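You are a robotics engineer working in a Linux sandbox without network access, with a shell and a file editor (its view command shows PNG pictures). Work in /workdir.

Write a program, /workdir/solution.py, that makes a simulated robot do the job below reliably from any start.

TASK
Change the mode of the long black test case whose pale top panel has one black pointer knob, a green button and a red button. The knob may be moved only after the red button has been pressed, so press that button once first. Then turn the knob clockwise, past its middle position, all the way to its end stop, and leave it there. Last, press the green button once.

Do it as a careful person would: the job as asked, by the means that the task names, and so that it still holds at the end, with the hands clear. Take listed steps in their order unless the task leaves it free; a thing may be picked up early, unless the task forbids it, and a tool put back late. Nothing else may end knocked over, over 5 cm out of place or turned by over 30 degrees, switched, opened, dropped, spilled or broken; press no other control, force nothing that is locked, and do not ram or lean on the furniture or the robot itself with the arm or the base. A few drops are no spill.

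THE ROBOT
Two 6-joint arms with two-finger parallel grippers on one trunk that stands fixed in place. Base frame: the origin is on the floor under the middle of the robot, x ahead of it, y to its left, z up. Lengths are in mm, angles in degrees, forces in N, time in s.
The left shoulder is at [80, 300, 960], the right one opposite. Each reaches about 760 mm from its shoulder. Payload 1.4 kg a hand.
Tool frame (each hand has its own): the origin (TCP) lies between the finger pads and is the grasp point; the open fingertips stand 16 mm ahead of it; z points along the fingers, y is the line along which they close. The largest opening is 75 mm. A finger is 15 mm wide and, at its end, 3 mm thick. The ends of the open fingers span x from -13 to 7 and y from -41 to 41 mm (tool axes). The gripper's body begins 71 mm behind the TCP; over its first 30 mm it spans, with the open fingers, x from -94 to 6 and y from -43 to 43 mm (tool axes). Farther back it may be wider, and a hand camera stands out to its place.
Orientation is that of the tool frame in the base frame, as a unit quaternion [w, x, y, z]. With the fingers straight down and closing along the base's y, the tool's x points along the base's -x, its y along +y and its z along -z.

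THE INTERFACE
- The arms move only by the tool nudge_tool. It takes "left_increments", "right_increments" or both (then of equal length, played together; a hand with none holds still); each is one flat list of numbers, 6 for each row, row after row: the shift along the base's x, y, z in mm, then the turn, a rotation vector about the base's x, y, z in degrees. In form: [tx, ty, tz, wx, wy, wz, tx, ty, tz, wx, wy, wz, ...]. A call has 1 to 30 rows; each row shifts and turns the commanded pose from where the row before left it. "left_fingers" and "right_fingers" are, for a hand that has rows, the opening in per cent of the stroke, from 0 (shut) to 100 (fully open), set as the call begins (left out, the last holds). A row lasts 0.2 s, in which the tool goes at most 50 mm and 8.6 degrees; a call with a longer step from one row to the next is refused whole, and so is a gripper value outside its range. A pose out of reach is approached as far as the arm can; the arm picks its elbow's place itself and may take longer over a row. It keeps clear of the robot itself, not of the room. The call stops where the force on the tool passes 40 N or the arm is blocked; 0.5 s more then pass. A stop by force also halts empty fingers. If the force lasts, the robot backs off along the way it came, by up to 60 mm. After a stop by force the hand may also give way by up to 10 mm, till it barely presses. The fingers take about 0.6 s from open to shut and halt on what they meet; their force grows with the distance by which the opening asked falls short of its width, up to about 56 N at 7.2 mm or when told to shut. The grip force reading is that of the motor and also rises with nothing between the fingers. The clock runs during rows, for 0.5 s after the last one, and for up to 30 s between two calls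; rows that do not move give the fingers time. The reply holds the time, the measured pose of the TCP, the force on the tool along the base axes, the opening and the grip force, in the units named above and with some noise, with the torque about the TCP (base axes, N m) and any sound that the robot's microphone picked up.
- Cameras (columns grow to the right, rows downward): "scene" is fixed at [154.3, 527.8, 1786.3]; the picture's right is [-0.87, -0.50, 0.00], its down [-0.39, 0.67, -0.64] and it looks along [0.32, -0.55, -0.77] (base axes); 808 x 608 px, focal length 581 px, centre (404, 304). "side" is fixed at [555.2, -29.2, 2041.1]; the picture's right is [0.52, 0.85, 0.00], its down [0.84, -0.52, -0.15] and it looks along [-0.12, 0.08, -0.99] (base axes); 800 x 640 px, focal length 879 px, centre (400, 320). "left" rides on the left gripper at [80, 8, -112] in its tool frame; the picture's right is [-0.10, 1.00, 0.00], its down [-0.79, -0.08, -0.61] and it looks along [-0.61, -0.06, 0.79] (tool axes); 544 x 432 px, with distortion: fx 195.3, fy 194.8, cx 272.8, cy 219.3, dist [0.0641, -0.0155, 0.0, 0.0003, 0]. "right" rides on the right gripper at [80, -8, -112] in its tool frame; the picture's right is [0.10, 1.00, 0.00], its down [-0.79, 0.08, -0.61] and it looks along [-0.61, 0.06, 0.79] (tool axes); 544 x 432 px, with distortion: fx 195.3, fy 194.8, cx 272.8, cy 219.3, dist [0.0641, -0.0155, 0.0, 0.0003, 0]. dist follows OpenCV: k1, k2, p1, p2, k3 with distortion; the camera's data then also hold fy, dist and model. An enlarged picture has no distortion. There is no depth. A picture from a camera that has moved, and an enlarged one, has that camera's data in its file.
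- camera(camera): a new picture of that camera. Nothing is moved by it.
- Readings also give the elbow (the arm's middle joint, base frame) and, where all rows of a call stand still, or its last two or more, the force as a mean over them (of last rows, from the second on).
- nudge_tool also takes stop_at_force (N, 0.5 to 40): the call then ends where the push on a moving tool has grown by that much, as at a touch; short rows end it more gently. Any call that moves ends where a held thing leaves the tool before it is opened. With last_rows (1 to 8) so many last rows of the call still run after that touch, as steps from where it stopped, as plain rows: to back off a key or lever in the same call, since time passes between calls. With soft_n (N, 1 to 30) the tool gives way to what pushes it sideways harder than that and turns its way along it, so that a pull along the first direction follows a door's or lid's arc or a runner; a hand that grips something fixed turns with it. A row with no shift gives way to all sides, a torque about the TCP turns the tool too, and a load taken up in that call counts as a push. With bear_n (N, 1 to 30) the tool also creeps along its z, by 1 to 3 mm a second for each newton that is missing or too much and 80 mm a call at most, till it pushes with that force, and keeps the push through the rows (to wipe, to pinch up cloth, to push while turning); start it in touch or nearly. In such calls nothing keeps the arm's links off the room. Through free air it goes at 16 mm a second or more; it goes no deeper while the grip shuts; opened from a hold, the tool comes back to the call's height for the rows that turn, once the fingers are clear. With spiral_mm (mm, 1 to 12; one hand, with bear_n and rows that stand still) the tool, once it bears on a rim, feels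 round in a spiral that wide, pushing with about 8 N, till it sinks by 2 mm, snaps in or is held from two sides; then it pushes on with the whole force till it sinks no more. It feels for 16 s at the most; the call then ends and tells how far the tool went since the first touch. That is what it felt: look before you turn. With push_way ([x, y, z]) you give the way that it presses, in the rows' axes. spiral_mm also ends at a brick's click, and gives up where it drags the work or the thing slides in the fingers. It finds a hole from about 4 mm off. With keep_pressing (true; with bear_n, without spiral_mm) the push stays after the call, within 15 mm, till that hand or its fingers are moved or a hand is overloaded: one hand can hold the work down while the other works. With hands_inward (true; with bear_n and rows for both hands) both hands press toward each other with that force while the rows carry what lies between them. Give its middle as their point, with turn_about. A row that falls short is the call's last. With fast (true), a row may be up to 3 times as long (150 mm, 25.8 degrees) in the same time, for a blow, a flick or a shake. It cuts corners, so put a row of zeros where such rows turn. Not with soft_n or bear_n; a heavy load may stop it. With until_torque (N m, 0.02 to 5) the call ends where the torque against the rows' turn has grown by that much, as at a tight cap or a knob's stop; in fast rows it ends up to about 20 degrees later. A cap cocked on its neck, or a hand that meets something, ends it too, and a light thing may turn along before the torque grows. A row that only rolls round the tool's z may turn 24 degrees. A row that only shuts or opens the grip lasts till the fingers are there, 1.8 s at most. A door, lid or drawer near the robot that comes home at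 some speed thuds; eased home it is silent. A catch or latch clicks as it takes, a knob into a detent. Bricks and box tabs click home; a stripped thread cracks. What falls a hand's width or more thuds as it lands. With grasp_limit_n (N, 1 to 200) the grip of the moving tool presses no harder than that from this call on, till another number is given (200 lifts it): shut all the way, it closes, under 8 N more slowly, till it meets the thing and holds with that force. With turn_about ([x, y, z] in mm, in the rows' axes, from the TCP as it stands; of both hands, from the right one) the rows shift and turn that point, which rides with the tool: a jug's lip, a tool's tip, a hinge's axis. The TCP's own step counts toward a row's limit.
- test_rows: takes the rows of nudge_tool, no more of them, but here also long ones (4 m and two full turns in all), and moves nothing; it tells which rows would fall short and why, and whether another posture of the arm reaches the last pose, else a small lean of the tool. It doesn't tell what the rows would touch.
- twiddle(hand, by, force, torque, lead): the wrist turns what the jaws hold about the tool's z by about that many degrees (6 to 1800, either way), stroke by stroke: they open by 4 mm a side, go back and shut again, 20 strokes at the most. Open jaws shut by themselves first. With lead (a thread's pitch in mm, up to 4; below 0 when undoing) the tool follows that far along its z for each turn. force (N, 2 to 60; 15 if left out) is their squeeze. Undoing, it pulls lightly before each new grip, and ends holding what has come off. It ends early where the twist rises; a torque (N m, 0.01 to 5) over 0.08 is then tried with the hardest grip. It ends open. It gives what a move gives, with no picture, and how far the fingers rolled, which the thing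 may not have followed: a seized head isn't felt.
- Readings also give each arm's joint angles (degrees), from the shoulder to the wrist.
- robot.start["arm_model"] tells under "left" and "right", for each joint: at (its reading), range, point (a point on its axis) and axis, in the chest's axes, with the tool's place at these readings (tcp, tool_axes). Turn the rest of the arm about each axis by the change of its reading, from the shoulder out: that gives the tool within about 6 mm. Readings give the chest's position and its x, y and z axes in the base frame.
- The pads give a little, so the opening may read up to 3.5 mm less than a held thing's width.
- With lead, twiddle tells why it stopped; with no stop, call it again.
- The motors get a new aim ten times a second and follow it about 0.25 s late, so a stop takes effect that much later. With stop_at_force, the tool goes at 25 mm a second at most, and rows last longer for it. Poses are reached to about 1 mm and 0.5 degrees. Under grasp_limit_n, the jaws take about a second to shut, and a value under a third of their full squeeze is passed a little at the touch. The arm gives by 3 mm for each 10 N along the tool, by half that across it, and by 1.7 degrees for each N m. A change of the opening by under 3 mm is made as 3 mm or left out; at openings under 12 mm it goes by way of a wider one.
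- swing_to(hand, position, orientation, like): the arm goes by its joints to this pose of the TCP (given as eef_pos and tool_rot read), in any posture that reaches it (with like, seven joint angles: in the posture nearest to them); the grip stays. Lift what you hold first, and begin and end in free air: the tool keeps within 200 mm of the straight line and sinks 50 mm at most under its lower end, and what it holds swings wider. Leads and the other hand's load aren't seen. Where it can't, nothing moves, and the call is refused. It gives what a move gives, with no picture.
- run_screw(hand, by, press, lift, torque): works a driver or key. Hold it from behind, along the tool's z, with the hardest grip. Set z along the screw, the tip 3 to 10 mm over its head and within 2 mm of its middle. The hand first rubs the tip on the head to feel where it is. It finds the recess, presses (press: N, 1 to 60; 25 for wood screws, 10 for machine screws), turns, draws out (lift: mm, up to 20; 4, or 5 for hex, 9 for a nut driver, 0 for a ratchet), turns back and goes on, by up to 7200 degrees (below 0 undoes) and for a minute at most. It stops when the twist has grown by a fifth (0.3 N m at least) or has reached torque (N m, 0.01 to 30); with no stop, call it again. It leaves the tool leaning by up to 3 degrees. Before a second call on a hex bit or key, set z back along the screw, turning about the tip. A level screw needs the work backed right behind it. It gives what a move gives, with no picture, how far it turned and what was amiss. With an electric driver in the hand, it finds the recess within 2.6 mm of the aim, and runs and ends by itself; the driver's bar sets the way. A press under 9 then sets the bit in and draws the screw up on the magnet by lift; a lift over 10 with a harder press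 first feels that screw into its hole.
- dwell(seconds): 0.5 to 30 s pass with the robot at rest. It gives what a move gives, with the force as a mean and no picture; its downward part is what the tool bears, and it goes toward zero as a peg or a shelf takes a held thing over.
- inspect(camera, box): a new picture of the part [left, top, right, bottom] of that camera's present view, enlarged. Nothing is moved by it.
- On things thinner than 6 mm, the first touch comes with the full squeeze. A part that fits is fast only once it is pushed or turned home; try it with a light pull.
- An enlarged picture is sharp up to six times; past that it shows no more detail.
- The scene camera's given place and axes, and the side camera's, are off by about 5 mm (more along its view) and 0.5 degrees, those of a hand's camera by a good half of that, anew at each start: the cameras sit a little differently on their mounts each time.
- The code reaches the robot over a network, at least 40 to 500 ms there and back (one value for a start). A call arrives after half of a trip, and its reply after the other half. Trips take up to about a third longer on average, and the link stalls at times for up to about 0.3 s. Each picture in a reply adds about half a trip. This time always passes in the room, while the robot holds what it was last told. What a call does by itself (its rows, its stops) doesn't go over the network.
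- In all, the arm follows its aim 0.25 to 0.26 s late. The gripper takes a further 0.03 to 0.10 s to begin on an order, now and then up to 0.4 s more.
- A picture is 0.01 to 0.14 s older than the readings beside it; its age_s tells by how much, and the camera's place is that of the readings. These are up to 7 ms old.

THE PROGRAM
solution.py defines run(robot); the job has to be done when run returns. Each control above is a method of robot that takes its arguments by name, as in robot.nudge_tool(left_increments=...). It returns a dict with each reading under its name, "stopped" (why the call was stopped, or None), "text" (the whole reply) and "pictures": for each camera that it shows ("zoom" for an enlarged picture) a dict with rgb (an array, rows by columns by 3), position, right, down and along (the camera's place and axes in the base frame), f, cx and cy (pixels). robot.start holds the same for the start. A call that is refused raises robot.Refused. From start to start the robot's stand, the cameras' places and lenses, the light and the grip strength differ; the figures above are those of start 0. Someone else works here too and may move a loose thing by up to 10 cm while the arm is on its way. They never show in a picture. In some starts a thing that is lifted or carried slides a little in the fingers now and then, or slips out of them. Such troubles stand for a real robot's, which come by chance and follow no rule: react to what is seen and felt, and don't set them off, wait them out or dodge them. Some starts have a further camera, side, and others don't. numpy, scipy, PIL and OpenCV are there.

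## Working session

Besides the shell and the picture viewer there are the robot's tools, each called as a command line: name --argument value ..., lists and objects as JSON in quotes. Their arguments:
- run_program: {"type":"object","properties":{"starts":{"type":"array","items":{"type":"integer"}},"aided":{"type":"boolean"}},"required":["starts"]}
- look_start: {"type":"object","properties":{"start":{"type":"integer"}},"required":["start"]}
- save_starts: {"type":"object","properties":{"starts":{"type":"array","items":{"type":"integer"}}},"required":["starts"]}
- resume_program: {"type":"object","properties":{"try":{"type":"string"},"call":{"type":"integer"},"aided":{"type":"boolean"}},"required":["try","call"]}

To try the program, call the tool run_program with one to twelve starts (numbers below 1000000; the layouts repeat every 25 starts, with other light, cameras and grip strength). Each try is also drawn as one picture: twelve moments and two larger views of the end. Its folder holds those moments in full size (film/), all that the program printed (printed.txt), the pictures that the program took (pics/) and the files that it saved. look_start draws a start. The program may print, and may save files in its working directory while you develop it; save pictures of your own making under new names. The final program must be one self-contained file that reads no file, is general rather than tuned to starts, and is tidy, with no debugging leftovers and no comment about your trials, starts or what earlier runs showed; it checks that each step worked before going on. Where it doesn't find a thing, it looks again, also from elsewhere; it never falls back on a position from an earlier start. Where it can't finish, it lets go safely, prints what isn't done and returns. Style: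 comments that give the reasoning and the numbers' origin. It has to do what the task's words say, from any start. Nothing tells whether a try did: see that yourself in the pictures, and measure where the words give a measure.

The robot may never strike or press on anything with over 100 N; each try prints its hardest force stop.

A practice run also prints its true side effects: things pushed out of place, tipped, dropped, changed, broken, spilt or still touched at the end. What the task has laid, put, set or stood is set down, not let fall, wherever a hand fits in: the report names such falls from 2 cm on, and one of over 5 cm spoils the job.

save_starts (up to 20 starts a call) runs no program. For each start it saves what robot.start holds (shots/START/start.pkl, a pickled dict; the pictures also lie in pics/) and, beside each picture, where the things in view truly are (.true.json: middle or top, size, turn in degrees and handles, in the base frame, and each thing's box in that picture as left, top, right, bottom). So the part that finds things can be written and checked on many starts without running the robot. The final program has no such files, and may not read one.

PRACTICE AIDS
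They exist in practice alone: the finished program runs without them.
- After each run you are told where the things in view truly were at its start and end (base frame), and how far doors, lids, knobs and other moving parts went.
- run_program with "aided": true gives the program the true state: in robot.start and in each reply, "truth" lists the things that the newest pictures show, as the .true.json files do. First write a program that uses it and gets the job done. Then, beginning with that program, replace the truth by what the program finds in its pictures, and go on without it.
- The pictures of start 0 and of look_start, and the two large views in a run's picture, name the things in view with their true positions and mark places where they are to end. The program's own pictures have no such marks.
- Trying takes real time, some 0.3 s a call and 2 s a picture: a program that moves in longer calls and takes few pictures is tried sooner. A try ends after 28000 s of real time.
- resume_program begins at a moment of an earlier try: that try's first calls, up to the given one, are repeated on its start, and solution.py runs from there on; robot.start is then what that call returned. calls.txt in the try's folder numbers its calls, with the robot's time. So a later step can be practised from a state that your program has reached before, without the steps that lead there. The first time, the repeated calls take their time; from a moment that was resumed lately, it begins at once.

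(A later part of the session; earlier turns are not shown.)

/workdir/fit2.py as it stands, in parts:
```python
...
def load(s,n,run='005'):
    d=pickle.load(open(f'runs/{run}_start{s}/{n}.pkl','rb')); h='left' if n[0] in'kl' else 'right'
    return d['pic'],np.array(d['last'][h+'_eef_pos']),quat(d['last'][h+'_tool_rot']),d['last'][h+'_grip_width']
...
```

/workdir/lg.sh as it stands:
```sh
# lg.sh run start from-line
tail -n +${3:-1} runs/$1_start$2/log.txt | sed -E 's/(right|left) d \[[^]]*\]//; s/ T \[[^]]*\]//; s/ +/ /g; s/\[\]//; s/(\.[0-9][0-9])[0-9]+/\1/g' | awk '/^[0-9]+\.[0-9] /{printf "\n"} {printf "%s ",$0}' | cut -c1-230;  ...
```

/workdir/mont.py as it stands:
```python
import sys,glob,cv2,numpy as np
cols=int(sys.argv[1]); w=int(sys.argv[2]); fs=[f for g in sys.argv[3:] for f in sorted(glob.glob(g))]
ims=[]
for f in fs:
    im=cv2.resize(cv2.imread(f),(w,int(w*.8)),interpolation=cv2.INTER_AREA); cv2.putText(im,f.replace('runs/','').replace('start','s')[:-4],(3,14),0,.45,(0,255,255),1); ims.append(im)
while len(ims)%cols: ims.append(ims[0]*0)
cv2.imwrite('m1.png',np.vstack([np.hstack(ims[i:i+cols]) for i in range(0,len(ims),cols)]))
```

```bash
cd /workdir && for s in 0 1 2; do sh lg.sh 010 $(ls -d runs/010_start* | sed -n "$((s+1))p" | sed 's/.*start//') 1 | sed -n '25,200p' | cut -c1-200 | head -70; echo ======; done | head -150; ls runs
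```

```text
42.4 lag [-5.2 1.6 0.5] F [-4.1, 2.0, -3.0]   miss [-0.7 0.5 -0.5]  knob [ 587.3 113.5 1106.2 46.3 0.7 -1.5] 0.08 
43.6 lag [-2.6 1.4 3.1] F [-8.8, 2.1, -5.4]   miss [ 2.6 -0.3 2.7]  
44.9 lag [-4.9 5.4 0.3] F [-9.1, 2.9, -4.5]   [ 3.5 12.8 15. ] [0.1 0.1 0.4] 0.1 
46.4 lag [-8.6 9. -2.6] F [-8.1, 3.7, -4.3]   [ 4.2 12.5 12.6] [0.7 1.2 0.6] 0.1 
47.9 lag [-12.5 12.6 -3.5] F [-10.3, 4.8, -4.4]   [ 4.6 12.2 12.3] [1.1 2.3 0.8] 0.4 
49.4 lag [-16.6 16.4 -4.5] F [-12.0, 5.6, -3.1]   [ 4.9 12. 12. ] [1.5 3. 0.9] 1.0 
50.9 lag [-19.6 19.9 -6.8] F [-12.5, 6.6, -2.1]   [ 6.2 11.6 10.2] [2.4 4. 1.3] 2.2 
52.3 lag [-6.9 19.1 -4.8] F [-7.2, 4.7, -3.1]   [23.9 7. 13.6] [2.2 1.8 2.2] 23.8 
53.8 lag [-4.2 2.5 1.2] F [-9.9, 1.9, -5.6]   [ 31. -14.2 21.3] [ 0.3 -0.2 0.3] 24.5 
55.3 lag [-1.7 2.7 4.6] F [-4.5, 0.5, -1.7]   [ 38. -18.1 25.9] [-0.1 -1.2 0.3] 24.5 
56.4 lag [-5.6 3.5 3.8] F [-3.7, 0.5, -1.2] ["left hand out of reach, approached as far as the arm can: row 2 (row 2: the arm can't take that pose from this posture; short by 4.0 mm and 0.0 degrees)"]
57.5 lag [-9.3 5.6 1.6] F [-2.3, 1.4, -1.1] ["left hand out of reach, approached as far as the arm can: row 2 (row 2: the arm can't take that pose from this posture; short by 5.0 mm and 0.0 degrees)"]
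58.5 lag [-14. 8.4 0.4] F [-2.2, 1.0, -0.4] ["left hand out of reach, approached as far as the arm can: row 2 (row 2: the arm can't take that pose from this posture; short by 5.0 mm and 0.0 degrees)"]
59.6 lag [-17.7 10.6 -2.4] F [-2.8, 1.3, -0.7] ["left hand out of reach, approached as far as the arm can: row 2 (row 2: the arm can't take that pose from this posture; short by 5.0 mm and 0.0 degrees
61.5 lag [-15.6 6.9 -8.7] F [-2.7, 0.1, -0.3] ["left hand out of reach, approached as far as the arm can: row 6 (row 6: the arm can't take that pose from this posture; short by 8.0 mm and 0.0 degrees)
63.3 lag [ -9.9 5.8 -15.3] F [5.5, -0.9, 5.5]   miss [ 5.7 -1. -6.8]  
66.2 lag [-13.3 7.2 -15.2] F [1.9, 0.2, 0.9]  
69.1 lag [-14.5 8.3 -13.8] F [-3.4, 5.6, -8.1]   miss [-1.2 0.9 1.4] [-0.4 0. -0.4] 
70.7 lag [-14. 5.5 -17. ] F [-1.1, 0.0, -3.4]   miss [ 0.6 -2.7 -3.1] [ 0.6 -0.2 -0.3] knob [ 591.1 112.2 1100.8 23.9 -1. -0.6] 0.08 
72.2 lag [-12.2 5.9 -17.3] F [8.1, -6.9, 7.0]   miss [ 1.7 0.5 -0.4] [ 0.4 0.5 -0.2] 
73.2 lag [-17.9 8.9 -12.5] F [-5.6, 3.1, -4.7]   miss [-5.7 3. 4.9]  knob [ 587.2 113.3 1097.3 23.3 -1.3 -0.6] 0.06 
74.6 lag [-17.6 8. -12.8] F [-7.5, 6.8, -6.3]   miss [ 0.3 -0.9 -0.4]  knob [ 586.7 114.2 1097.3 23.1 -1.3 -0.8] 0.05 
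75.7 lag [-17.5 8.9 -13. ] F [-9.4, 7.4, -6.3]   miss [ 0.1 0.9 -0.2]  knob [ 586.6 114.6 1097.2 23. -1.5 -1.1] 0.05 
77.1 lag [-15.7 6. -9.8] F [-7.1, 5.0, -5.1]   miss [ 2. -3. 3.3]  
78.5 lag [-14.8 4.2 -12.5] F [1.4, -2.0, 2.2]   [ -0.6 -10.7 14.4] [-0.1 -0.4 0.1] 24.4 
80.0 lag [-13.3 -1.2 -16.4] F [4.5, -4.5, 2.7]   [ 2.1 -10.3 11.4] [-0.2 -0.2 -0.5] 24.3 
81.4 lag [-14. -6.7 -17.4] F [5.0, -4.9, 4.0]   [ 2.6 -10.2 11.2] [-0.7 -0. -1.2] 24.3 
82.9 lag [-15. -12. -18.5] F [3.5, -5.4, 3.9]   [ 2.9 -10. 11. ] [-1.3 -0. -2. ] 24.2 
84.4 lag [-15.1 -17.5 -19.5] F [3.7, -7.5, 2.7]   [ 4. -9.9 10.8] [-1.8 0.2 -3. ] 24.2 
85.8 lag [-15.6 -23.4 -20.3] F [3.8, -8.5, 3.8]   [ 4.9 -10.1 10.9] [-2.3 0.3 -3.9] 24.2 
87.3 lag [-16.6 -28.7 -21.2] F [-1.3, -6.5, 0.3]   [ 5.1 -9.9 10.8] [-2.7 0.5 -4.8] 24.2 
88.8 lag [-17.7 -34. -22.1] F [1.4, -9.0, 2.1]   [ 5.2 -9.6 10.8] [-3.4 0.7 -5.5] 24.2 
90.3 lag [-18.4 -39.5 -22.9] F [1.8, -9.3, 2.8]   [ 5.7 -9.5 10.8] [-4.1 0.9 -6.3] 24.2 
91.8 lag [-19.7 -45. -23.5] F [2.6, -10.9, 3.5]   [ 5.7 -9.4 11. ] [-4.5 1.2 -7.3] 24.2 
93.2 lag [-20.9 -50.6 -24.1] F [3.2, -11.2, 3.7]   [ 5.7 -9.5 11.3] [-5.2 1.3 -8.2] 24.3 
94.7 lag [-22.3 -56.1 -24.9] F [2.2, -13.7, 3.0]   [ 5.5 -9.3 11.3] [-5.6 1.5 -9.1] 24.3 
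96.7 lag [-15.8 7.1 -14. ] F [-4.2, 3.1, -2.6] ['heard: click'] END [ 590.2 109.1 1101.3 -4.6 -0.2 -0.7] 0.08 52.2 
98.0 lag [-13.9 6. -14.9] F [3.8, -4.0, 6.0]   miss [ 1.7 -1. -1. ]  
101.0 lag [-12.8 5. -14.9] F [2.6, -1.0, 4.8]  
104.4 lag [ 0.4 -0.9 2.4] F [-4.4, -1.6, -6.7]   miss [-2.7 -1.5 2.2] [ 0.9 -0.2 -0.6] 
105.7 lag [ 0.2 -0.9 5.3] F [-9.3, -5.1, -8.9]   miss [-0.3 0.1 2.8] [0.1 0. 0.2] green [ 580.4 -9. 1119.6] 0.09 
107.1 lag [-12.7 -9.9 10.1] F [-1.3, -1.5, 0.0] ["right hand out of reach, approached as far as the arm can: row 4 (row 4: the arm can't take that pose from this posture; short by 8.0 mm and 0.0 degre
108.5 lag [-23.9 -12.6 7.4] F [0.0, -0.7, 0.5] ["right hand out of reach, approached as far as the arm can: row 3 (row 3: the arm can't take that pose from this posture; short by 9.0 mm and 0.0 degree
110.5 lag [-20.2 -11.7 6.2] F [-0.7, -0.7, 1.9]   miss [ 3.8 1. -1. ]  green [ 581.8 -7.9 1121.7] 0.09 
113.4 lag [-4.8 -1.3 41.7] F [4.4, 2.3, 6.5] ['heard: click, click, click'] PRESS green 3 [ 6.1 2.7 -5.6] 3.0 
115.1 lag [-19.5 -10.6 8.3] F [-3.5, -2.8, 0.4]  LIFT 0 
116.5 lag [-17.5 -7.8 2. ] F [2.6, 3.0, 5.2]   miss [ 1.8 2.6 -6.5]  
119.8 lag [-14.1 -9.9 -1. ] F [0.1, 1.4, -2.6]  

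======
42.8 lag [-3.8 1.9 -1.4] F [-4.7, 1.5, -3.9]   miss [-0.6 -0.4 -0.1]  knob [ 546.6 171.1 1104.3 51.3 -2.6 -0.2] 0.07 
44.0 lag [-2.7 1.7 -0.9] F [-4.6, 0.7, -4.2]   miss [ 1. -0.1 0.5]  
45.4 lag [-4.4 4.7 -0.3] F [-5.5, 1.8, -4.3]   [ 1.4 11.9 16.3] [0.4 0.8 0.1] 0.4 
47.0 lag [-7.7 8.7 -3. ] F [-6.9, 2.7, -3.7]   [ 2.5 12. 14.2] [0.8 1.7 0.5] 0.6 
48.6 lag [-10.8 12.8 -6.4] F [-8.2, 4.3, -3.7]   [ 3.6 12.4 11.4] [1.5 2.6 0.8] 1.6 
50.2 lag [-14.3 16.5 -8.2] F [-9.3, 4.8, -2.9]   [ 4.4 12.2 10.2] [2.1 3.7 1.2] 2.8 
51.7 lag [-4.8 12.5 -6.9] F [-0.7, 2.5, 0.0] ['heard: click']  [18.7 4.2 12.8] [1.7 2.1 1.4] 51.3 
53.7 lag [ 3.3 0. -5.3] F [-1.0, -0.2, -3.8]  END [ 549.6 171.1 1103.7 2.3 -2.5 0.6] 0.08 51.3 
55.4 lag [ 3.4 0.1 -0.9] F [3.6, -0.5, 2.4]   miss [0.2 0.1 4.5]  
58.5 lag [ 0.3 1.4 -2.1] F [1.0, 0.6, 1.2]  
61.4 lag [-2.1 2.9 1.7] F [0.8, -0.5, 2.4]   miss [-2.4 1.2 3.8] [-0.6 -0. -0.7] 
62.8 lag [-3. 3.1 -0.4] F [-6.5, 4.3, -6.4]   miss [-0.8 0.3 -2.1] [ 0.7 -0.2 -0. ] knob [ 540.7 163.9 1095.1 2.1 -3.9 -1.3] 0.09 
64.6 lag [ 1. 2.2 -4. ] F [3.8, -2.5, 3.9]   miss [ 3.8 -0.9 -3.7] [ 0.6 0.7 -0.5] 
65.7 lag [-4.3 3.1 -0.9] F [-3.1, 1.8, -1.0]   miss [-5.1 1. 3.2]  knob [ 539.4 167.6 1097.6 1.9 -4.3 -2. ] 0.07 
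67.2 lag [-4.3 3.3 -1.3] F [-3.7, 2.0, -2.6]   miss [-0.1 0.2 -0.4]  knob [ 538.8 167.1 1097.6 1.4 -4.2 -1.8] 0.08 
68.4 lag [-4.2 3.3 -1.6] F [-4.5, 1.8, -2.7]   miss [ 0. 0. -0.3]  knob [ 538.5 167. 1096.6 1.5 -4.1 -2. ] 0.08 
69.9 lag [-4. 3.5 -0.3] F [-4.7, 1.5, -1.4]   miss [0.3 0.2 1.3]  
71.3 lag [-2.6 0.3 -1.1] F [-2.1, -0.7, 0.1]   [-5.9 -6.4 14.4] [0. 0.2 0. ] 51.3 
72.9 lag [-0.7 -4.8 -1.8] F [2.8, -2.7, 2.4]   [-2.6 -6.1 14.6] [-0.6 0.1 -0.7] 51.3 
74.5 lag [ 0.2 -10. -3.9] F [2.5, -3.5, 3.0]   [-0.5 -5.7 13.3] [-0.9 0.4 -1.5] 51.2 
76.1 lag [ 0.6 -15.2 -5.5] F [3.0, -4.9, 1.7]   [ 1.1 -5.4 12.5] [-1.6 0.5 -2.3] 51.2 
77.7 lag [ -0.4 -20.2 -6.4] F [2.6, -6.7, 2.4]   [ 1.3 -4.9 12.5] [-1.9 0.6 -3.1] 51.2 
79.2 lag [ -1.4 -25.6 -7.2] F [1.1, -6.8, 2.7]   [ 1.5 -4.8 12.5] [-2.5 1. -3.9] 51.2 
80.8 lag [ -2.5 -30.9 -7.9] F [0.5, -8.6, 2.7]   [ 1.6 -4.5 12.6] [-2.9 1.2 -4.8] 51.9 
82.3 lag [ -3.9 -36. -8.5] F [0.3, -8.8, 2.0]   [ 1.4 -4.2 12.9] [-3.6 1.4 -5.8] 53.0 
83.9 lag [ -5.1 -41.1 -9.3] F [-0.7, -9.5, 3.6]   [ 1.4 -3.8 12.9] [-4.1 1.7 -6.6] 53.8 
85.5 lag [ -5.9 -46.4 -10.3] F [-2.7, -9.8, 2.7]   [ 1.7 -3.5 12.7] [-4.7 2. -7.4] 54.7 
87.3 lag [ -7.5 -51.3 -11.1] F [-1.7, -11.5, 2.0]   [ 1.3 -3. 12.8] [-5.1 2.2 -8.5] 57.0 
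88.9 lag [ -8.3 -56.4 -11.8] F [-3.6, -11.6, 2.6]   [ 1.6 -2.6 12.9] [-5.8 2.5 -9.3] 57.6 
90.9 lag [ 1.7 -0.2 -6.8] F [-1.0, 2.2, -4.7]  END [ 542.1 160.3 1098.4 -23.3 -16.8 -3.4] 0.24 57.7 
92.6 lag [ 2.4 -1.3 -3.3] F [0.9, 0.0, -0.7]   miss [ 0.8 -1.1 3.6]  
95.6 lag [-0.3 -0.1 -3. ] F [-1.7, 0.8, -2.3]  
99.2 lag [ 1. -2. 3.] F [-1.9, -2.1, -2.1]   miss [-0.7 -3.4 1.1] [ 0.7 0.2 -1.1] 
100.5 lag [-1.2 -2.7 1.7] F [-3.9, -2.6, -2.8]   miss [-2.3 -0.6 -1.5] [-0.4 0.6 0.6] green [ 533.5 38.9 1114.3] 0.07 
102.3 lag [ 2.1 -1.8 4.9] F [-5.2, -4.3, -6.1]   miss [3.4 1. 3.5] [ 0.6 -1. 0.1] green [ 530.2 38.5 1114. ] 0.07 
103.5 lag [ 4.3 -0.2 -5.5] F [7.8, 5.7, 6.3]   miss [ 2. 1.5 -10.9]  green [ 529.7 38.2 1114.7] 0.07 
104.5 lag [ 4.4 -0.2 -4.6] F [6.5, 3.6, 3.9]   miss [ 0.1 -0. 0.9]  green [ 529.8 38.1 1114.7] 0.06 
107.5 lag [10.6 7.7 35.9] F [2.2, 3.0, 6.2] ['heard: click'] PRESS green 1 [-2.6 -1. -0.4] 3.0 
109.3 lag [ 1.1 -0.8 6.1] F [-5.8, -4.9, -5.9]  LIFT 0 
110.7 lag [2.5 3.7 2.4] F [4.0, 3.8, 5.4]   miss [ 1.4 4.4 -3.8]  
114.5 lag [2.2 0.4 2.4] F [0.0, -1.0, 3.6]  

======
57.3 lag [-4.2 -0. -1.7] F [-5.0, 1.5, -3.7]   miss [ 0.5 -0.2 0.2]  knob [ 541.1 115.9 1092.8 50.3 -0.6 2.8] 0.08 
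59.4 lag [-3.8 -0.1 -1.3] F [-5.9, 1.3, -4.0]   miss [ 0.4 -0.1 0.5]  
61.2 lag [-3.4 0.8 -0. ] F [-6.5, 1.5, -2.9]   [ 3.3 9.9 17.1] [-0.1 0.1 0.1] 0.1 
63.6 lag [-6.7 5.1 -4.2] F [-7.6, 2.9, -2.7]   [ 4.4 10.4 13.5] [0.5 1. 0.6] 0.7 
66.0 lag [-9. 9.1 -8.2] F [-7.8, 4.9, -3.4]   [ 6.3 10.6 10.1] [1.2 2.3 1. ] 6.5 
68.5 lag [-5.7 7.1 -7.2] F [-5.4, 2.8, -2.8] ['heard: click']  [14.3 4.6 12.1] [1.1 1.5 1. ] 52.1 
71.3 lag [ 3.4 -2.8 -8.2] F [-4.8, 0.1, -7.4]  END [ 541.7 117.2 1091.8 -0.7 -1.1 3.2] 0.11 52.1 
73.8 lag [ 3.2 -1. -3.8] F [4.8, -0.3, 5.9]   miss [-0.1 1.7 4.5]  
77.2 lag [-0.8 -0.9 -2.3] F [2.2, -0.1, 5.2]  
80.4 lag [-3.3 1. -0.3] F [-2.5, 4.2, -4.8]   miss [-2.4 1.7 2. ] [-0.4 -0.1 -0.7] 
82.2 lag [-6.3 0.2 -2.4] F [-5.9, 4.5, -5.5]   miss [-3.1 -0.6 -2.1] [0.5 0.5 0.1] knob [ 541. 125.6 1090.1 0.5 -1.3 0.5] 0.09 
85.1 lag [-0.3 -1.8 -4.8] F [3.2, -3.3, 3.0]   miss [ 5.9 -1.9 -2.4] [0.4 0.1 0. ] 
86.4 lag [-4.5 1.2 0.8] F [-3.8, 0.9, -0.4]   miss [-4. 2.9 5.7]  knob [ 541.1 127.5 1092.5 0. -1.5 -0.6] 0.07 
88.8 lag [-4.5 0.3 -1.5] F [-5.3, 3.0, -4.4]   miss [-0.1 -0.9 -2.3]  knob [ 540.6 127. 1092.2 0. -1.6 -0.6] 0.08 
90.9 lag [-4.3 0.1 -1.3] F [-5.5, 3.1, -3.8]   miss [ 0.3 -0.2 0.2]  knob [ 540.1 126.4 1091.7 -0. -1.6 -0.6] 0.07 
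93.2 lag [-5.7 -0.2 -1.6] F [-4.5, 2.4, -3.5]   miss [-1.4 -0.2 -0.4]  
94.9 lag [-4.2 -4.4 -2.4] F [0.5, -2.7, 2.0]   [-7.6 -7.8 12.7] [-0.2 -0.2 -0.4] 52.1 
97.4 lag [ -2.8 -10. -3.7] F [1.9, -4.8, 3.6]   [-4.9 -7.8 12.2] [-0.6 -0.2 -1.1] 52.1 
99.8 lag [ -3.8 -15.5 -4.6] F [2.3, -5.6, 2.8]   [-4.6 -7.7 12.1] [-1.1 -0. -1.7] 52.1 
102.2 lag [ -4.8 -20.5 -5.5] F [1.5, -7.2, 2.3]   [-4.3 -7.1 12. ] [-1.7 0.3 -2.7] 52.3 
104.6 lag [ -6. -25.4 -6.5] F [1.3, -6.9, 3.1]   [-4.2 -6.6 11.8] [-2.1 0.4 -3.7] 54.9 
107.1 lag [ -7.5 -29.1 -7.1] F [0.9, -8.0, 3.0]   [-4.4 -4.7 12. ] [-2.6 0.8 -4.4] 61.9 
109.5 lag [ -7.8 -34.2 -8.3] F [-1.0, -7.4, 2.6]   [-3.5 -4.2 11.6] [-3. 1. -5.2] 63.2 
111.9 lag [ -9.3 -39. -9. ] F [0.0, -9.6, 3.0]   [-3.6 -3.6 11.6] [-3.6 1.3 -6.3] 65.0 
114.3 lag [-10.2 -44.1 -10.2] F [-1.6, -9.1, 2.2]   [-3.3 -3.1 11.3] [-4.2 1.4 -7.2] 66.6 
116.8 lag [-11.5 -49.3 -10.9] F [-2.0, -10.1, 1.6]   [-3.3 -2.8 11.3] [-4.9 1.7 -8. ] 68.2 
119.2 lag [-12.4 -54.2 -11.9] F [-1.0, -9.9, 3.1]   [-3. -2.2 11.1] [-5.3 2. -8.9] 69.8 
121.6 lag [-13.7 -59.4 -12.9] F [-3.6, -11.4, 2.4]   [-3. -1.8 10.9] [-5.6 2.2 -9.7] 71.1 
124.5 lag [ 1.4 -2.8 -10.9] F [0.5, 1.3, -1.6]  END [ 541.2 123.1 1091.7 -19. -1. 0. ] 0.10 71.1 
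127.0 lag [ 0.9 -4.7 -5.9] F [-1.1, 1.9, -6.1]   miss [-0.4 -1.9 5.1]  
130.1 lag [ 0. -2.3 -1.6] F [1.2, -1.1, 6.1]  
134.1 lag [ 1.6 -1.8 2.7] F [1.7, 1.1, 1.9]   miss [-1.3 -2.5 3.2] [ 0.6 0.4 -0.6] 
135.6 lag [ 0.3 -3.2 1.1] F [-5.6, -4.2, -6.4]   miss [-1.3 -1.3 -1.6] [-0.1 0.4 0.4] green [ 533.1 -14.7 1106.4] 0.06 
138.4 lag [ 0.7 -1.9 4.2] F [-4.8, -3.5, -4.4]   miss [0.4 1.3 3.2] [-0.1 -0.6 0.1] green [ 532.4 -15.7 1105.9] 0.06 
140.4 lag [ 2.3 0.6 -5. ] F [7.1, 5.4, 4.7]   miss [ 1.4 2.3 -9.5]  green [ 532. -16.8 1106.8] 0.05 
142.3 lag [ 2.2 1.1 -3.5] F [5.8, 3.9, 4.0]   miss [-0. 0.5 1.5]  green [ 532.9 -17.1 1106.4] 0.05 
146.2 lag [10.1 9.1 36.4] F [2.5, 3.0, 6.7] ['heard: click'] PRESS green 1 [-1.3 -0.1 -1.1] 2.6 
148.8 lag [-0.6 0.2 2.6] F [-4.5, -2.0, -4.0]  LIFT 0 
150.6 lag [3.5 3. 2.4] F [3.0, 4.1, 4.9]   miss [ 4. 2.8 -0.3]  
154.5 lag [ 2.2 0.2 -0.3] F [-0.9, 2.4, -5.4]  

======
002_start12
003_start0
004_start0
005_start0
005_start1
005_start2
005_start3
005_start4
005_start5
006_start0
006_start1
006_start2
006_start3
007_start0
007_start1
007_start2
007_start3
008_start0
008_start1
008_start2
009_start0
009_start1
009_start2
010_start0
010_start1
010_start2
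```

View /workdir/start0/pics/000_scene.png

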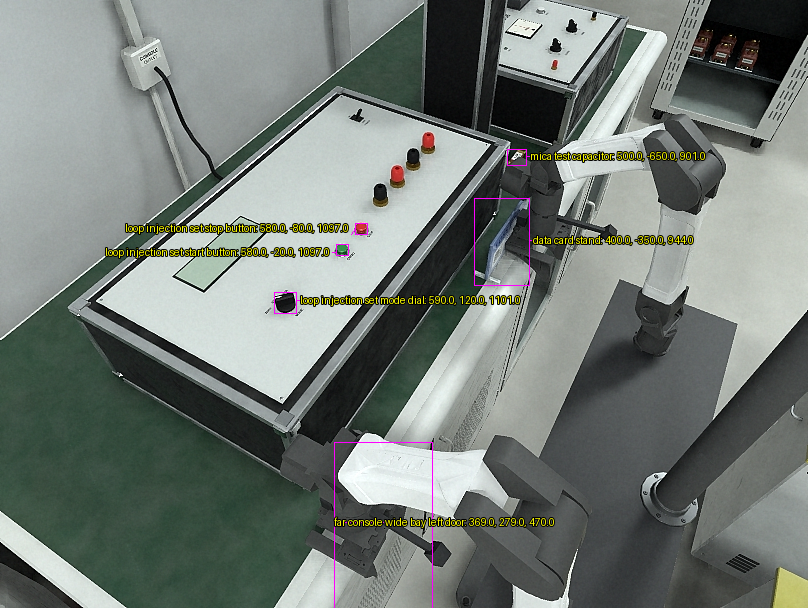

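```bash
cd /workdir && cat reach.py; echo ----; cat reach2.py; echo ----; cat cont.py; python - <<'E'
import pickle
s=pickle.load(open('shots/0/start.pkl','rb'))
print(s.keys()); print(s['arm_model'])
E
```

```text
from lib import *
import itertools
st=pickle.load(open('shots/1/start.pkl','rb'))
A={h:Arm(st,h) for h in('left','right')}
body=[(x,y,z) for x in(-99,7) for y in(-45,45) for z in(-68,-92)]+[(x,y,-54) for x in(-94,7) for y in(-25,25)]
body+=[(88+a,b+c,-123+d) for a in(-15,15) for b in(-8,8) for c in(-11,11) for d in(-15,15)]
body=np.array(body,float)
tipc=np.array([(x,y,16) for x in(-4,7) for y in(-1.8,1.8)])
def best(h,T,az,roll,j3=45):
    for tilt in range(30,75,2):
        R=ori(az,tilt,roll); P=np.array(T,float)-R@[1.5,0,16]
        q,e=A[h].ik(P,R,[20*(1 if h=='left' else 1),50,60,30,90,np.clip(-roll if h=='left' else roll,-100,100)],25)
        if e<1 and q[2]>=j3 and min((q-A[h].rng[:,0]).min(),(A[h].rng[:,1]-q).min())>5:
            return tilt,(body@R.T+P)[:,2].min()-1090,q
    return None
print('camera side for roll +90, az 0:',ori(0,45,90)[:,0])
for h,T,azs in [('left',(600,128,1103),range(-70,30,10)),('left',(578,118,1103),range(-50,40,10)),('right',(580,-80,1099),range(0,60,10)),('right',(580,-20,1099),range(0,60,10))]:
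    print(h,T,'tilt/clearance'); print('     ',' '.join('%6d'%a for a in azs))
    for roll in (-135,-120,-105,-90,-75,-60,-30,0,30,60,75,90,105,120,135):
        r=[best(h,T,az,roll) for az in azs]
        print('%5d'%roll,' '.join('%3d/%2d'%x[:2] if x else '     .' for x in r))
----
from lib import *
st=pickle.load(open('shots/1/start.pkl','rb'))
A={h:Arm(st,h) for h in('left','right')}
print(A['right'].rng.tolist()); print(A['right'].pt.round(0).tolist()); print(A['right'].ax.round(2).tolist(),A['right'].tcp,A['right'].at)
def el(h,T,az,tilt,roll):
    R=ori(az,tilt,roll); P=np.array(T,float)-R@[7,0,16]
    q,e=A[h].ik(P,R,[20,50,60,30,90,np.clip(-roll if h=='left' else roll,-100,100)],40)
    return '%3d/%4d'%(q[2],q[5]) if e<1 else '       .'
for h,T,roll,das in[('right',(585,-15,1100),-85,(-10,0,10,20)),('right',(585,-15,1122),-85,(-10,0,10,20)),('right',(585,-15,1150),-85,(-10,0,10,20)),('right',(585,-15,1122),85,(-20,-10,0,10)),('left',(605,120,1120),-85,(-20,-10,0)),('left',(580,105,1120),85,(0,10,18,25)),('left',(580,105,1150),85,(0,10,18,25))]:
    print(h,T,roll,'tilts 46..58')
    for da in das: print('  %4d'%da,' '.join(el(h,T,az_of(h,T)+da,t,roll) for t in range(46,60,2)))
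----
from vis import *
for run in('009','010'):
  for s in range(3):
    out=[]
    for f in sorted(glob.glob(f'runs/{run}_start{s}/l*_s.pkl')):
        d=pickle.load(open(f,'rb')); pic=d['pic']; t=tr(d['truth'],'dial')
        x,e,pts=fit_knob2(pic,np.array(t['pivot'])+5*UP,[50-t['now']])
        p=d['P']+d['R']@d['tip']-x[:3]
        if np.hypot(*p[:2])<17: out.append('%.0f:(%.1f %.1f %.0f)'%(t['now'],p@level(x[3]),p@level(x[3]+90),p[2]))
    print(run,s,' '.join(out))
dict_keys(['stopped', 'text', 'time_s', 'left_eef_pos', 'left_tool_rot', 'left_force', 'left_ft_torque', 'left_grip_width', 'left_gripper_force', 'left_joint angles', 'left_elbow', 'right_eef_pos', 'right_tool_rot', 'right_force', 'right_ft_torque', 'right_grip_width', 'right_gripper_force', 'right_joint angles', 'right_elbow', 'chest position', 'chest axes', 'pictures', 'arm_model'])
{'left': {'at': [-0.04, 7.87, 0.0, 118.29, 53.18, 89.63, -0.19], 'range': [[-148.0, 173.0], [-88.0, 118.0], [0.0, 0.0], [2.0, 175.0], [-88.0, 88.0], [2.0, 178.0], [-118.0, 118.0]], 'point': [[60.0, 300.0, -40.9], [80.0, 300.0, 0.0], [80.0, 300.0, 0.0], [116.2, 300.0, 261.5], [349.4, 300.2, 165.4], [389.7, 300.2, 91.8], [350.6, 300.0, 56.1]], 'axis': [[0.0, 0.0, -1.0], [-0.0008, 1.0, 0.0], [0.0, 0.0, 0.0], [-0.0008, 1.0, 0.0], [-0.0008, 1.0, 0.0], [0.9999, 0.0008, 0.0115], [-0.0115, 0.0065, 0.9999]], 'slides': [False, False, False, False, False, False, False], 'tcp': [308.1, 299.3, -75.4], 'tool_axes': [[-0.9999, 0.0025, -0.0115], [0.0026, 1.0, -0.0064], [0.0115, -0.0065, -0.9999]]}, 'right': {'at': [-15.43, 7.24, 0.0, 119.04, 52.93, 90.46, -15.42], 'range': [[-148.0, 173.0], [-88.0, 118.0], [0.0, 0.0], [2.0, 175.0], [-88.0, 88.0], [2.0, 178.0], [-118.0, 118.0]], 'point': [[60.0, -300.0, -40.9], [79.3, -305.3, 0.0], [79.3, -305.3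, 0.0], [111.4, -314.1, 261.9], [336.0, -376.1, 165.3], [375.0, -386.9, 91.9], [337.4, -376.8, 56.0]], 'axis': [[0.0, 0.0, 1.0], [0.266, 0.964, 0.0], [0.0, 0.0, 0.0], [0.266, 0.964, 0.0], [0.266, 0.964, 0.0], [-0.9639, 0.266, -0.0139], [0.0113, -0.0114, -0.9999]], 'slides': [False, False, False, False, False, False, False], 'tcp': [294.8, -378.3, -75.5], 'tool_axes': [[-0.9999, 0.0001, -0.0113], [0.0003, 0.9999, -0.0114], [0.0113, -0.0114, -0.9999]]}}
```

```bash
cd /workdir && time python reach.py 2>&1 | head -40
```

```text
camera side for roll +90, az 0: [-1.57009246e-16  1.00000000e+00 -1.57009246e-16]
left (600, 128, 1103) tilt/clearance
         -70    -60    -50    -40    -30    -20    -10      0     10     20
 -135  70/-54  58/-29  50/-11  44/ 1      .      .      .      .      .      .
 -120  74/-49  62/-26  52/-5  46/ 7  42/15      .      .      .      .      .
 -105      .  64/-12  56/ 2  50/13  46/21  42/28  40/32  68/-19      .      .
  -90      .  68/ 2  58/19  52/29  48/35  46/38  44/42  44/42  44/42  68/ 2
  -75      .  68/ 2  60/16  54/26  50/32  48/35  46/39  46/39  46/39  50/32
  -60      .  70/-7  62/11  56/25  52/31  50/35  48/38  48/38  50/35  52/31
  -30      .  70/-36  62/-14  58/-3  54/ 7  54/ 7  52/12  54/ 7  56/ 1  58/-3
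    0  74/-50  66/-29  60/-12  58/-7  56/-1  54/ 3  54/ 3  56/-1  58/-7  64/-23
   30  68/-30  62/-14  56/ 1  54/ 7  52/12  52/12  54/ 7  56/ 1  60/-9  66/-25
   60  62/11  54/28  50/35  48/38  48/38  50/35  52/31  54/28  60/16  66/ 2
   75  70/ 0  52/29  48/35  46/39  46/39  46/39  48/35  52/29  58/19  64/ 9
   90      .  72/-3  58/19  44/42  44/42  44/42  46/38  50/32  56/22  62/12
  105      .      .      .  74/-30  40/32  42/28  44/25  48/17  52/ 9  60/-5
  120      .      .      .      .      .      .  40/19  44/11  50/-1  58/-18
  135      .      .      .      .      .      .      .      .  46/-2  54/-20
left (578, 118, 1103) tilt/clearance
         -50    -40    -30    -20    -10      0     10     20     30
 -135  46/-2  40/11      .      .      .      .      .      .      .
 -120  48/ 2  42/15  38/24      .      .      .      .      .      .
 -105  52/ 9  46/21  42/28  40/32  38/36  70/-23      .      .      .
  -90  54/25  48/35  44/42  42/45  40/48  40/48  50/32  70/ 0      .
  -75  56/22  50/32  46/39  44/42  44/42  42/45  44/42  48/35  66/ 6
  -60  58/21  52/31  48/38  46/41  46/41  46/41  48/38  50/35  56/25
  -30  58/-3  54/ 7  52/12  50/18  50/18  50/18  52/12  56/ 1  62/-14
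    0  56/-1  54/ 3  52/ 9  52/ 9  52/ 9  54/ 3  56/-1  62/-18  68/-34
   30  52/12  50/18  50/18  50/18  52/12  54/ 7  58/-3  64/-20  72/-41
   60  48/38  46/41  46/41  46/41  48/38  52/31  56/25  64/ 6  72/-12
   75  44/42  44/42  42/45  44/42  46/39  50/32  56/22  62/12  72/-3
   90  54/25  40/48  40/48  42/45  44/42  48/35  52/29  60/16  70/ 0
  105      .  72/-27  38/36  38/36  42/28  44/25  50/13  58/-1  68/-19
  120      .      .      .      .  38/24  42/15  48/ 2  54/-9  66/-34
  135      .      .      .      .      .  40/11  44/ 1  52/-16  62/-38
right (580, -80, 1099) tilt/clearance
           0     10     20     30     40     50
 -135  44/-2      .      .      .      .      .
 -120  46/ 3  42/11  38/20      .      .      .
 -105  48/13  44/21  42/24  40/28  66/-20      .
real	0m23.498s
user	0m23.608s
sys	0m0.038s
```

```bash
cd /workdir && ls runs/005_start0 | head -40; python - <<'E'
import pickle,json,glob,cv2,numpy as np
from lib import project
rows=[]
for s in range(33):
    st=pickle.load(open(f'shots/{s}/start.pkl','rb'))
    L={0:((580,-80),(580,-20),(590,120)),1:((530,-30),(530,30),(540,170)),2:((530,-80),(530,-20),(540,120))}[s%25%3]
    for cam in('scene','side'):
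        if cam not in st['pictures']: continue
        p=st['pictures'][cam]; 
        f=glob.glob(f'shots/{s}/pics/*{cam}.true.json')[0]; T=json.load(open(f))
        T=T if isinstance(T,list) else T.get('things',T)
        out=[]
        for key in('stop','start','dial'):
            t=[t for t in T if key in t['name']]
            if not t: out.append('--'); continue
            b=t[0]['box']; u=int((b[0]+b[2])/2); v=int((b[1]+b[3])/2)
            out.append('%s %s w%d'%(np.round(t[0].get('middle',t[0].get('top'))[:2]).astype(int),p['rgb'][v-1:v+2,u-1:u+2].mean((0,1)).astype(int),b[2]-b[0]))
        print(s,cam,*out)
E
```

```text
calls.txt
film
film.png
green0.pkl
green0.png
green1.pkl
green1.png
green2.pkl
green2.png
ka0.pkl
ka0.png
ka1.pkl
ka1.png
ka2.pkl
ka2.png
kb0.pkl
kb0.png
kb1.pkl
kb1.png
kb2.pkl
kb2.png
left_look.pkl
left_look.png
left_open.pkl
left_open.png
left_shut.pkl
left_shut.png
pics
printed.txt
red0.pkl
red0.png
red1.pkl
red1.png
red2.pkl
red2.png
right_look.pkl
right_look.png
right_open.pkl
right_open.png
right_shut.pklTraceback (most recent call last):
  File "<stdin>", line 17, in <module>
TypeError: 'NoneType' object is not subscriptable
```

```bash
cd /workdir && python - <<'E'
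import pickle,json,glob,cv2,numpy as np
f=glob.glob(f'shots/0/pics/*scene.true.json')[0]; T=json.load(open(f)); print(json.dumps(T)[:1500])
E
```

```text
{"time_s": 0.0, "things": [{"name": "loop injection set stop button", "centre": [580.0, -80.0, 1097.0], "handles": [[580.0, -80.0, 1100.0]], "moves": "slides", "axis": [0.0, 0.0, -1.0], "now": -0.0, "shut_open": [0.0, 3.0], "box": [355, 223, 367, 234]}, {"name": "loop injection set mode dial", "centre": [590.0, 120.0, 1101.0], "handles": [[590.0, 120.0, 1106.0]], "moves": "turns", "axis": [0.0, 0.0, -1.0], "pivot": [590.0, 120.0, 1090.0], "now": 0.0, "shut_open": [0.0, 100.0], "box": [274, 292, 296, 313]}, {"name": "loop injection set start button", "centre": [580.0, -20.0, 1097.0], "handles": [[580.0, -20.0, 1100.0]], "moves": "slides", "axis": [0.0, 0.0, -1.0], "now": -0.0, "shut_open": [0.0, 3.0], "box": [336, 244, 348, 255]}, {"name": "data card stand", "centre": [400.0, -350.0, 944.0], "size": [200.0, 60.0, 108.0], "yaw": -90.0, "tilt": 0, "foot_top_z": [890.0, 998.0], "box": [474, 198, 529, 285]}, {"name": "mica test capacitor", "centre": [430.0, -650.0, 901.0], "size": [68.0, 23.0, 23.0], "yaw": -90.0, "tilt": 0, "foot_top_z": [890.0, 913.0]}, {"name": "mica test capacitor", "centre": [500.0, -650.0, 901.0], "size": [68.0, 23.0, 23.0], "yaw": -90.0, "tilt": 0, "foot_top_z": [890.0, 913.0], "box": [507, 149, 526, 165]}, {"name": "far console wide bay left door", "centre": [369.0, 279.0, 470.0], "handles": [[334.0, 78.0, 620.0]], "moves": "turns", "axis": [0.0, 0.0, -1.0], "pivot": [360.0, 517.0, 0.0], "now": 0.0, "shut_open": [0.0, 105.0], "box": [334, 442, 432, 608]}]}
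```

```bash
cd /workdir && python - <<'E'
import pickle,json,glob,cv2,numpy as np
ims=[]
for s in range(33):
    st=pickle.load(open(f'shots/{s}/start.pkl','rb'))
    for cam in('scene','side'):
        if cam not in st['pictures']: continue
        p=st['pictures'][cam]; 
        T=json.load(open(glob.glob(f'shots/{s}/pics/*{cam}.true.json')[0]))['things']
        out=[]
        for key in('stop','start','dial'):
            t=[t for t in T if key in t['name'] and 'box' in t]
            if not t: out.append('--'); continue
            b=t[0]['box']; u=int((b[0]+b[2])/2); v=int((b[1]+b[3])/2)
            out.append('%s %s w%d'%(np.round(t[0]['centre'][:2]).astype(int),p['rgb'][v-1:v+2,u-1:u+2].mean((0,1)).astype(int),b[2]-b[0]))
        print(s,cam,*out)
    print('   hands',st['left_eef_pos'],st['right_eef_pos'])
E
```

```text
0 scene [580 -80] [215  73  67] w12 [580 -20] [ 52 145  72] w12 [590 120] [17 19 20] w22
0 side [580 -80] [206  49  42] w19 [580 -20] [ 54 136  67] w19 [590 120] [37 37 36] w32
   hands [308.1, 299.3, 884.5] [294.8, -378.4, 884.5]
1 scene [530 -30] [200  67  68] w12 [530  30] [ 55 141  82] w13 [540 170] [16 19 22] w23
1 side [530 -30] [185  65  65] w18 [530  30] [ 63 133  86] w18 [540 170] [19 21 23] w28
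   hands [307.6, 300.5, 1032.6] [236.4, -462.9, 1034.6]
2 scene [530 -80] [209 127 127] w19 [530 -20] [119 165 132] w19 [540 120] [10 12 12] w27
2 side [530 -80] [220  54  49] w18 [530 -20] [ 62 146  75] w18 [540 120] [28 28 28] w29
   hands [306.1, 300.0, 1033.2] [236.5, -462.8, 1034.4]
3 scene [580 -80] [171  64  61] w20 [580 -20] [ 74 126  82] w19 [590 120] [10 11  9] w30
3 side [580 -80] [172  40  37] w18 [580 -20] [ 41 118  59] w18 [590 120] [34 35 36] w27
   hands [307.4, 297.2, 884.3] [289.3, -376.2, 884.3]
4 scene [530 -30] [157  44  43] w11 [530  30] [ 48 109  62] w11 [540 170] [23 23 24] w15
4 side [530 -30] [172  41  36] w18 [530  30] [ 44 115  58] w18 [540 170] [28 29 29] w26
   hands [306.2, 302.3, 1031.9] [236.9, -461.8, 1034.1]
5 scene [530 -80] [207  65  61] w12 [530 -20] [ 55 133  67] w12 [540 120] [25 24 23] w17
5 side [530 -80] [195  44  39] w17 [530 -20] [ 47 129  63] w17 [540 120] [31 29 30] w30
   hands [306.3, 302.4, 1032.1] [239.0, -464.8, 1035.1]
6 scene [580 -80] [181  91  94] w20 [580 -20] [108 150 124] w19 [590 120] [18 21 27] w30
6 side [580 -80] [179  40  37] w19 [580 -20] [ 43 118  60] w18 [590 120] [25 25 26] w27
   hands [307.1, 298.1, 884.1] [292.5, -377.9, 884.4]
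7 scene [530 -30] [190  44  40] w14 [530  30] [ 45 127  63] w15 [540 170] [17 17 18] w27
7 side [530 -30] [190  57  53] w17 [530  30] [ 67 133  76] w17 [540 170] [23 23 23] w26
   hands [306.7, 302.6, 1033.2] [237.1, -462.4, 1034.3]
8 scene [530 -80] [160  38  34] w17 [530 -20] [ 43 103  52] w16 [540 120] [18 18 17] w22
8 side [530 -80] [177  38  32] w17 [530 -20] [ 43 113  53] w18 [540 120] [27 25 25] w27
   hands [303.9, 301.9, 1032.8] [236.8, -462.4, 1034.2]
9 scene [580 -80] [175  54  52] w11 [580 -20] [ 55 118  71] w10 [590 120] [20 21 22] w14
9 side [580 -80] [176  42  39] w20 [580 -20] [ 48 116  62] w19 [590 120] [29 29 29] w27
   hands [305.7, 298.0, 884.3] [292.3, -377.7, 884.4]
10 scene [530 -30] [173  48  41] w10 [530  30] [ 50 107  55] w10 [540 170] [27 25 22] w14
10 side [530 -30] [198  45  39] w18 [530  30] [ 50 127  60] w19 [540 170] [32 32 30] w28
   hands [306.1, 297.9, 1033.4] [237.7, -463.7, 1034.8]
11 scene [530 -80] [150  46  42] w11 [530 -20] [41 89 48] w11 [540 120] [16 17 16] w14
11 side [530 -80] [179  40  37] w17 [530 -20] [ 41 117  59] w17 [540 120] [24 24 25] w30
   hands [302.6, 298.5, 1032.2] [236.4, -463.0, 1034.5]
12 scene [530 -30] [227 137 126] w20 [530  30] [141 167 127] w21 [540 170] [38 33 29] w34
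12 side [530 -30] [207  46  40] w17 [530  30] [ 52 131  63] w16 [540 170] [31 28 27] w24
   hands [305.7, 299.7, 1032.8] [237.4, -461.4, 1033.7]
13 scene [530 -80] [196  56  53] w12 [530 -20] [ 65 135  78] w12 [540 120] [28 29 30] w16
13 side [530 -80] [212  46  42] w16 [530 -20] [ 55 141  68] w18 [540 120] [38 37 35] w29
   hands [305.8, 297.8, 1033.2] [236.5, -462.7, 1034.5]
14 scene [530 -30] [194  51  48] w13 [530  30] [ 50 138  72] w12 [540 170] [15 17 18] w22
14 side [530 -30] [218  54  50] w17 [530  30] [ 56 156  82] w16 [540 170] [29 30 33] w29
   hands [306.2, 302.7, 1033.0] [236.9, -463.3, 1034.4]
15 scene [530 -80] [183  68  63] w13 [530 -20] [ 50 111  56] w14 [540 120] [12 12 11] w24
15 side [530 -80] [176  38  34] w16 [530 -20] [ 42 114  56] w16 [540 120] [28 26 26] w27
   hands [306.1, 300.0, 1033.1] [236.5, -463.9, 1034.7]
16 scene [530 -30] [200  68  62] w12 [530  30] [ 65 136  77] w12 [540 170] [14 13 13] w21
16 side [530 -30] [201  47  41] w17 [530  30] [ 53 137  69] w17 [540 170] [34 35 34] w29
   hands [305.9, 302.9, 1033.4] [236.6, -463.4, 1034.7]
17 scene [530 -80] [211  69  66] w11 [530 -20] [ 71 146  87] w10 [540 120] [30 31 31] w15
17 side [530 -80] [223  56  51] w17 [530 -20] [ 58 151  78] w17 [540 120] [35 35 37] w24
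   hands [303.0, 299.9, 1032.0] [237.6, -459.9, 1033.4]
18 scene [530 -80] [204  74  68] w12 [530 -20] [ 63 126  69] w13 [540 120] [16 15 15] w22
18 side [530 -80] [164  32  26] w17 [530 -20] [ 37 100  45] w18 [540 120] [23 21 20] w31
   hands [306.3, 297.9, 1033.0] [237.0, -463.4, 1034.5]
19 scene [530 -80] [212  53  49] w12 [530 -20] [ 53 147  76] w12 [540 120] [19 21 22] w21
19 side [530 -80] [181  45  42] w19 [530 -20] [ 47 123  63] w19 [540 120] [31 31 32] w28
   hands [304.9, 297.8, 1033.0] [236.6, -462.9, 1034.4]
20 scene [530 -80] [159  50  50] w12 [530 -20] [ 46 104  61] w12 [540 120] [19 21 23] w17
20 side [530 -80] [206  48  46] w17 [530 -20] [ 50 139  72] w17 [540 120] [36 36 39] w30
   hands [306.2, 301.4, 1033.6] [236.9, -463.4, 1034.5]
21 scene [530 -80] [211  68  60] w12 [530 -20] [ 57 136  66] w13 [540 120] [21 19 18] w21
21 side [530 -80] [206  45  39] w18 [530 -20] [ 50 131  62] w18 [540 120] [34 32 30] w30
   hands [305.6, 302.2, 1033.3] [236.4, -462.7, 1034.2]
22 scene [530 -80] [136  33  35] w13 [530 -20] [31 97 56] w14 [540 120] [ 8 10 14] w25
22 side [530 -80] [170  39  41] w17 [530 -20] [ 42 114  63] w17 [540 120] [23 26 30] w24
   hands [306.0, 299.8, 1033.1] [237.3, -463.9, 1034.8]
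23 scene [530 -80] [159  52  52] w18 [530 -20] [ 47 111  62] w18 [540 120] [15 17 17] w28
23 side [530 -80] [170  39  36] w18 [530 -20] [ 44 114  60] w17 [540 120] [27 27 29] w24
   hands [292.0, 377.5, 1034.1] [238.8, -465.1, 1035.0]
24 scene [530 -80] [153  48  46] w11 [530 -20] [ 51 108  63] w11 [540 120] [18 18 19] w15
24 side [530 -80] [186  43  41] w16 [530 -20] [ 45 121  63] w17 [540 120] [31 31 32] w29
   hands [306.1, 300.2, 1032.6] [236.4, -463.2, 1034.7]
25 scene [580 -80] [153  47  44] w12 [580 -20] [41 92 52] w10 [590 120] [14 13 14] w15
25 side [580 -80] [170  45  41] w20 [580 -20] [ 44 117  60] w20 [590 120] [24 25 26] w31
   hands [307.3, 300.5, 885.4] [294.6, -378.9, 884.6]
26 scene [530 -30] [174  52  49] w10 [530  30] [ 53 105  60] w10 [540 170] [18 16 17] w14
26 side [530 -30] [168  38  35] w16 [530  30] [ 41 114  59] w17 [540 170] [23 24 26] w26
   hands [306.9, 300.6, 1032.9] [236.6, -462.6, 1034.4]
27 scene [530 -80] [201  64  62] w12 [530 -20] [ 67 136  79] w12 [540 120] [27 27 28] w15
27 side [530 -80] [201  45  40] w17 [530 -20] [ 49 135  66] w17 [540 120] [29 28 28] w30
   hands [305.8, 299.9, 1033.3] [236.4, -462.8, 1034.6]
28 scene [580 -80] [185  54  51] w12 [580 -20] [ 56 123  69] w11 [590 120] [30 30 31] w16
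28 side [580 -80] [150  34  32] w19 [580 -20] [ 38 100  51] w19 [590 120] [14 14 15] w29
   hands [307.2, 300.3, 884.2] [289.1, -376.4, 884.4]
29 scene [530 -30] [148  35  35] w13 [530  30] [ 34 100  53] w12 [540 170] [ 9 10 12] w21
29 side [530 -30] [165  36  33] w18 [530  30] [ 39 110  56] w17 [540 170] [23 24 25] w24
   hands [306.3, 299.4, 1031.8] [236.7, -462.2, 1034.0]
30 scene [530 -80] [175  40  38] w16 [530 -20] [ 41 121  62] w17 [540 120] [15 16 18] w30
30 side [530 -80] [159  37  37] w17 [530 -20] [ 38 111  61] w17 [540 120] [23 25 29] w25
   hands [306.3, 300.1, 1031.9] [239.0, -464.7, 1034.8]
31 scene [580 -80] [193  62  61] w12 [580 -20] [ 56 133  74] w12 [590 120] [13 13 15] w21
31 side [580 -80] [182  58  57] w20 [580 -20] [ 63 133  80] w19 [590 120] [21 23 24] w29
   hands [307.2, 302.2, 884.3] [291.9, -377.9, 884.2]
32 scene [530 -30] [214  79  76] w10 [530  30] [ 74 142  85] w10 [540 170] [30 29 30] w13
32 side [530 -30] [223  47  41] w17 [530  30] [ 57 139  67] w17 [540 170] [34 30 30] w24
   hands [306.8, 302.6, 1033.3] [237.4, -462.2, 1034.3]
```

```bash
cd /workdir && python mont.py 4 500 'runs/005_start*/*_look.png'
```

```text
(no output)
```

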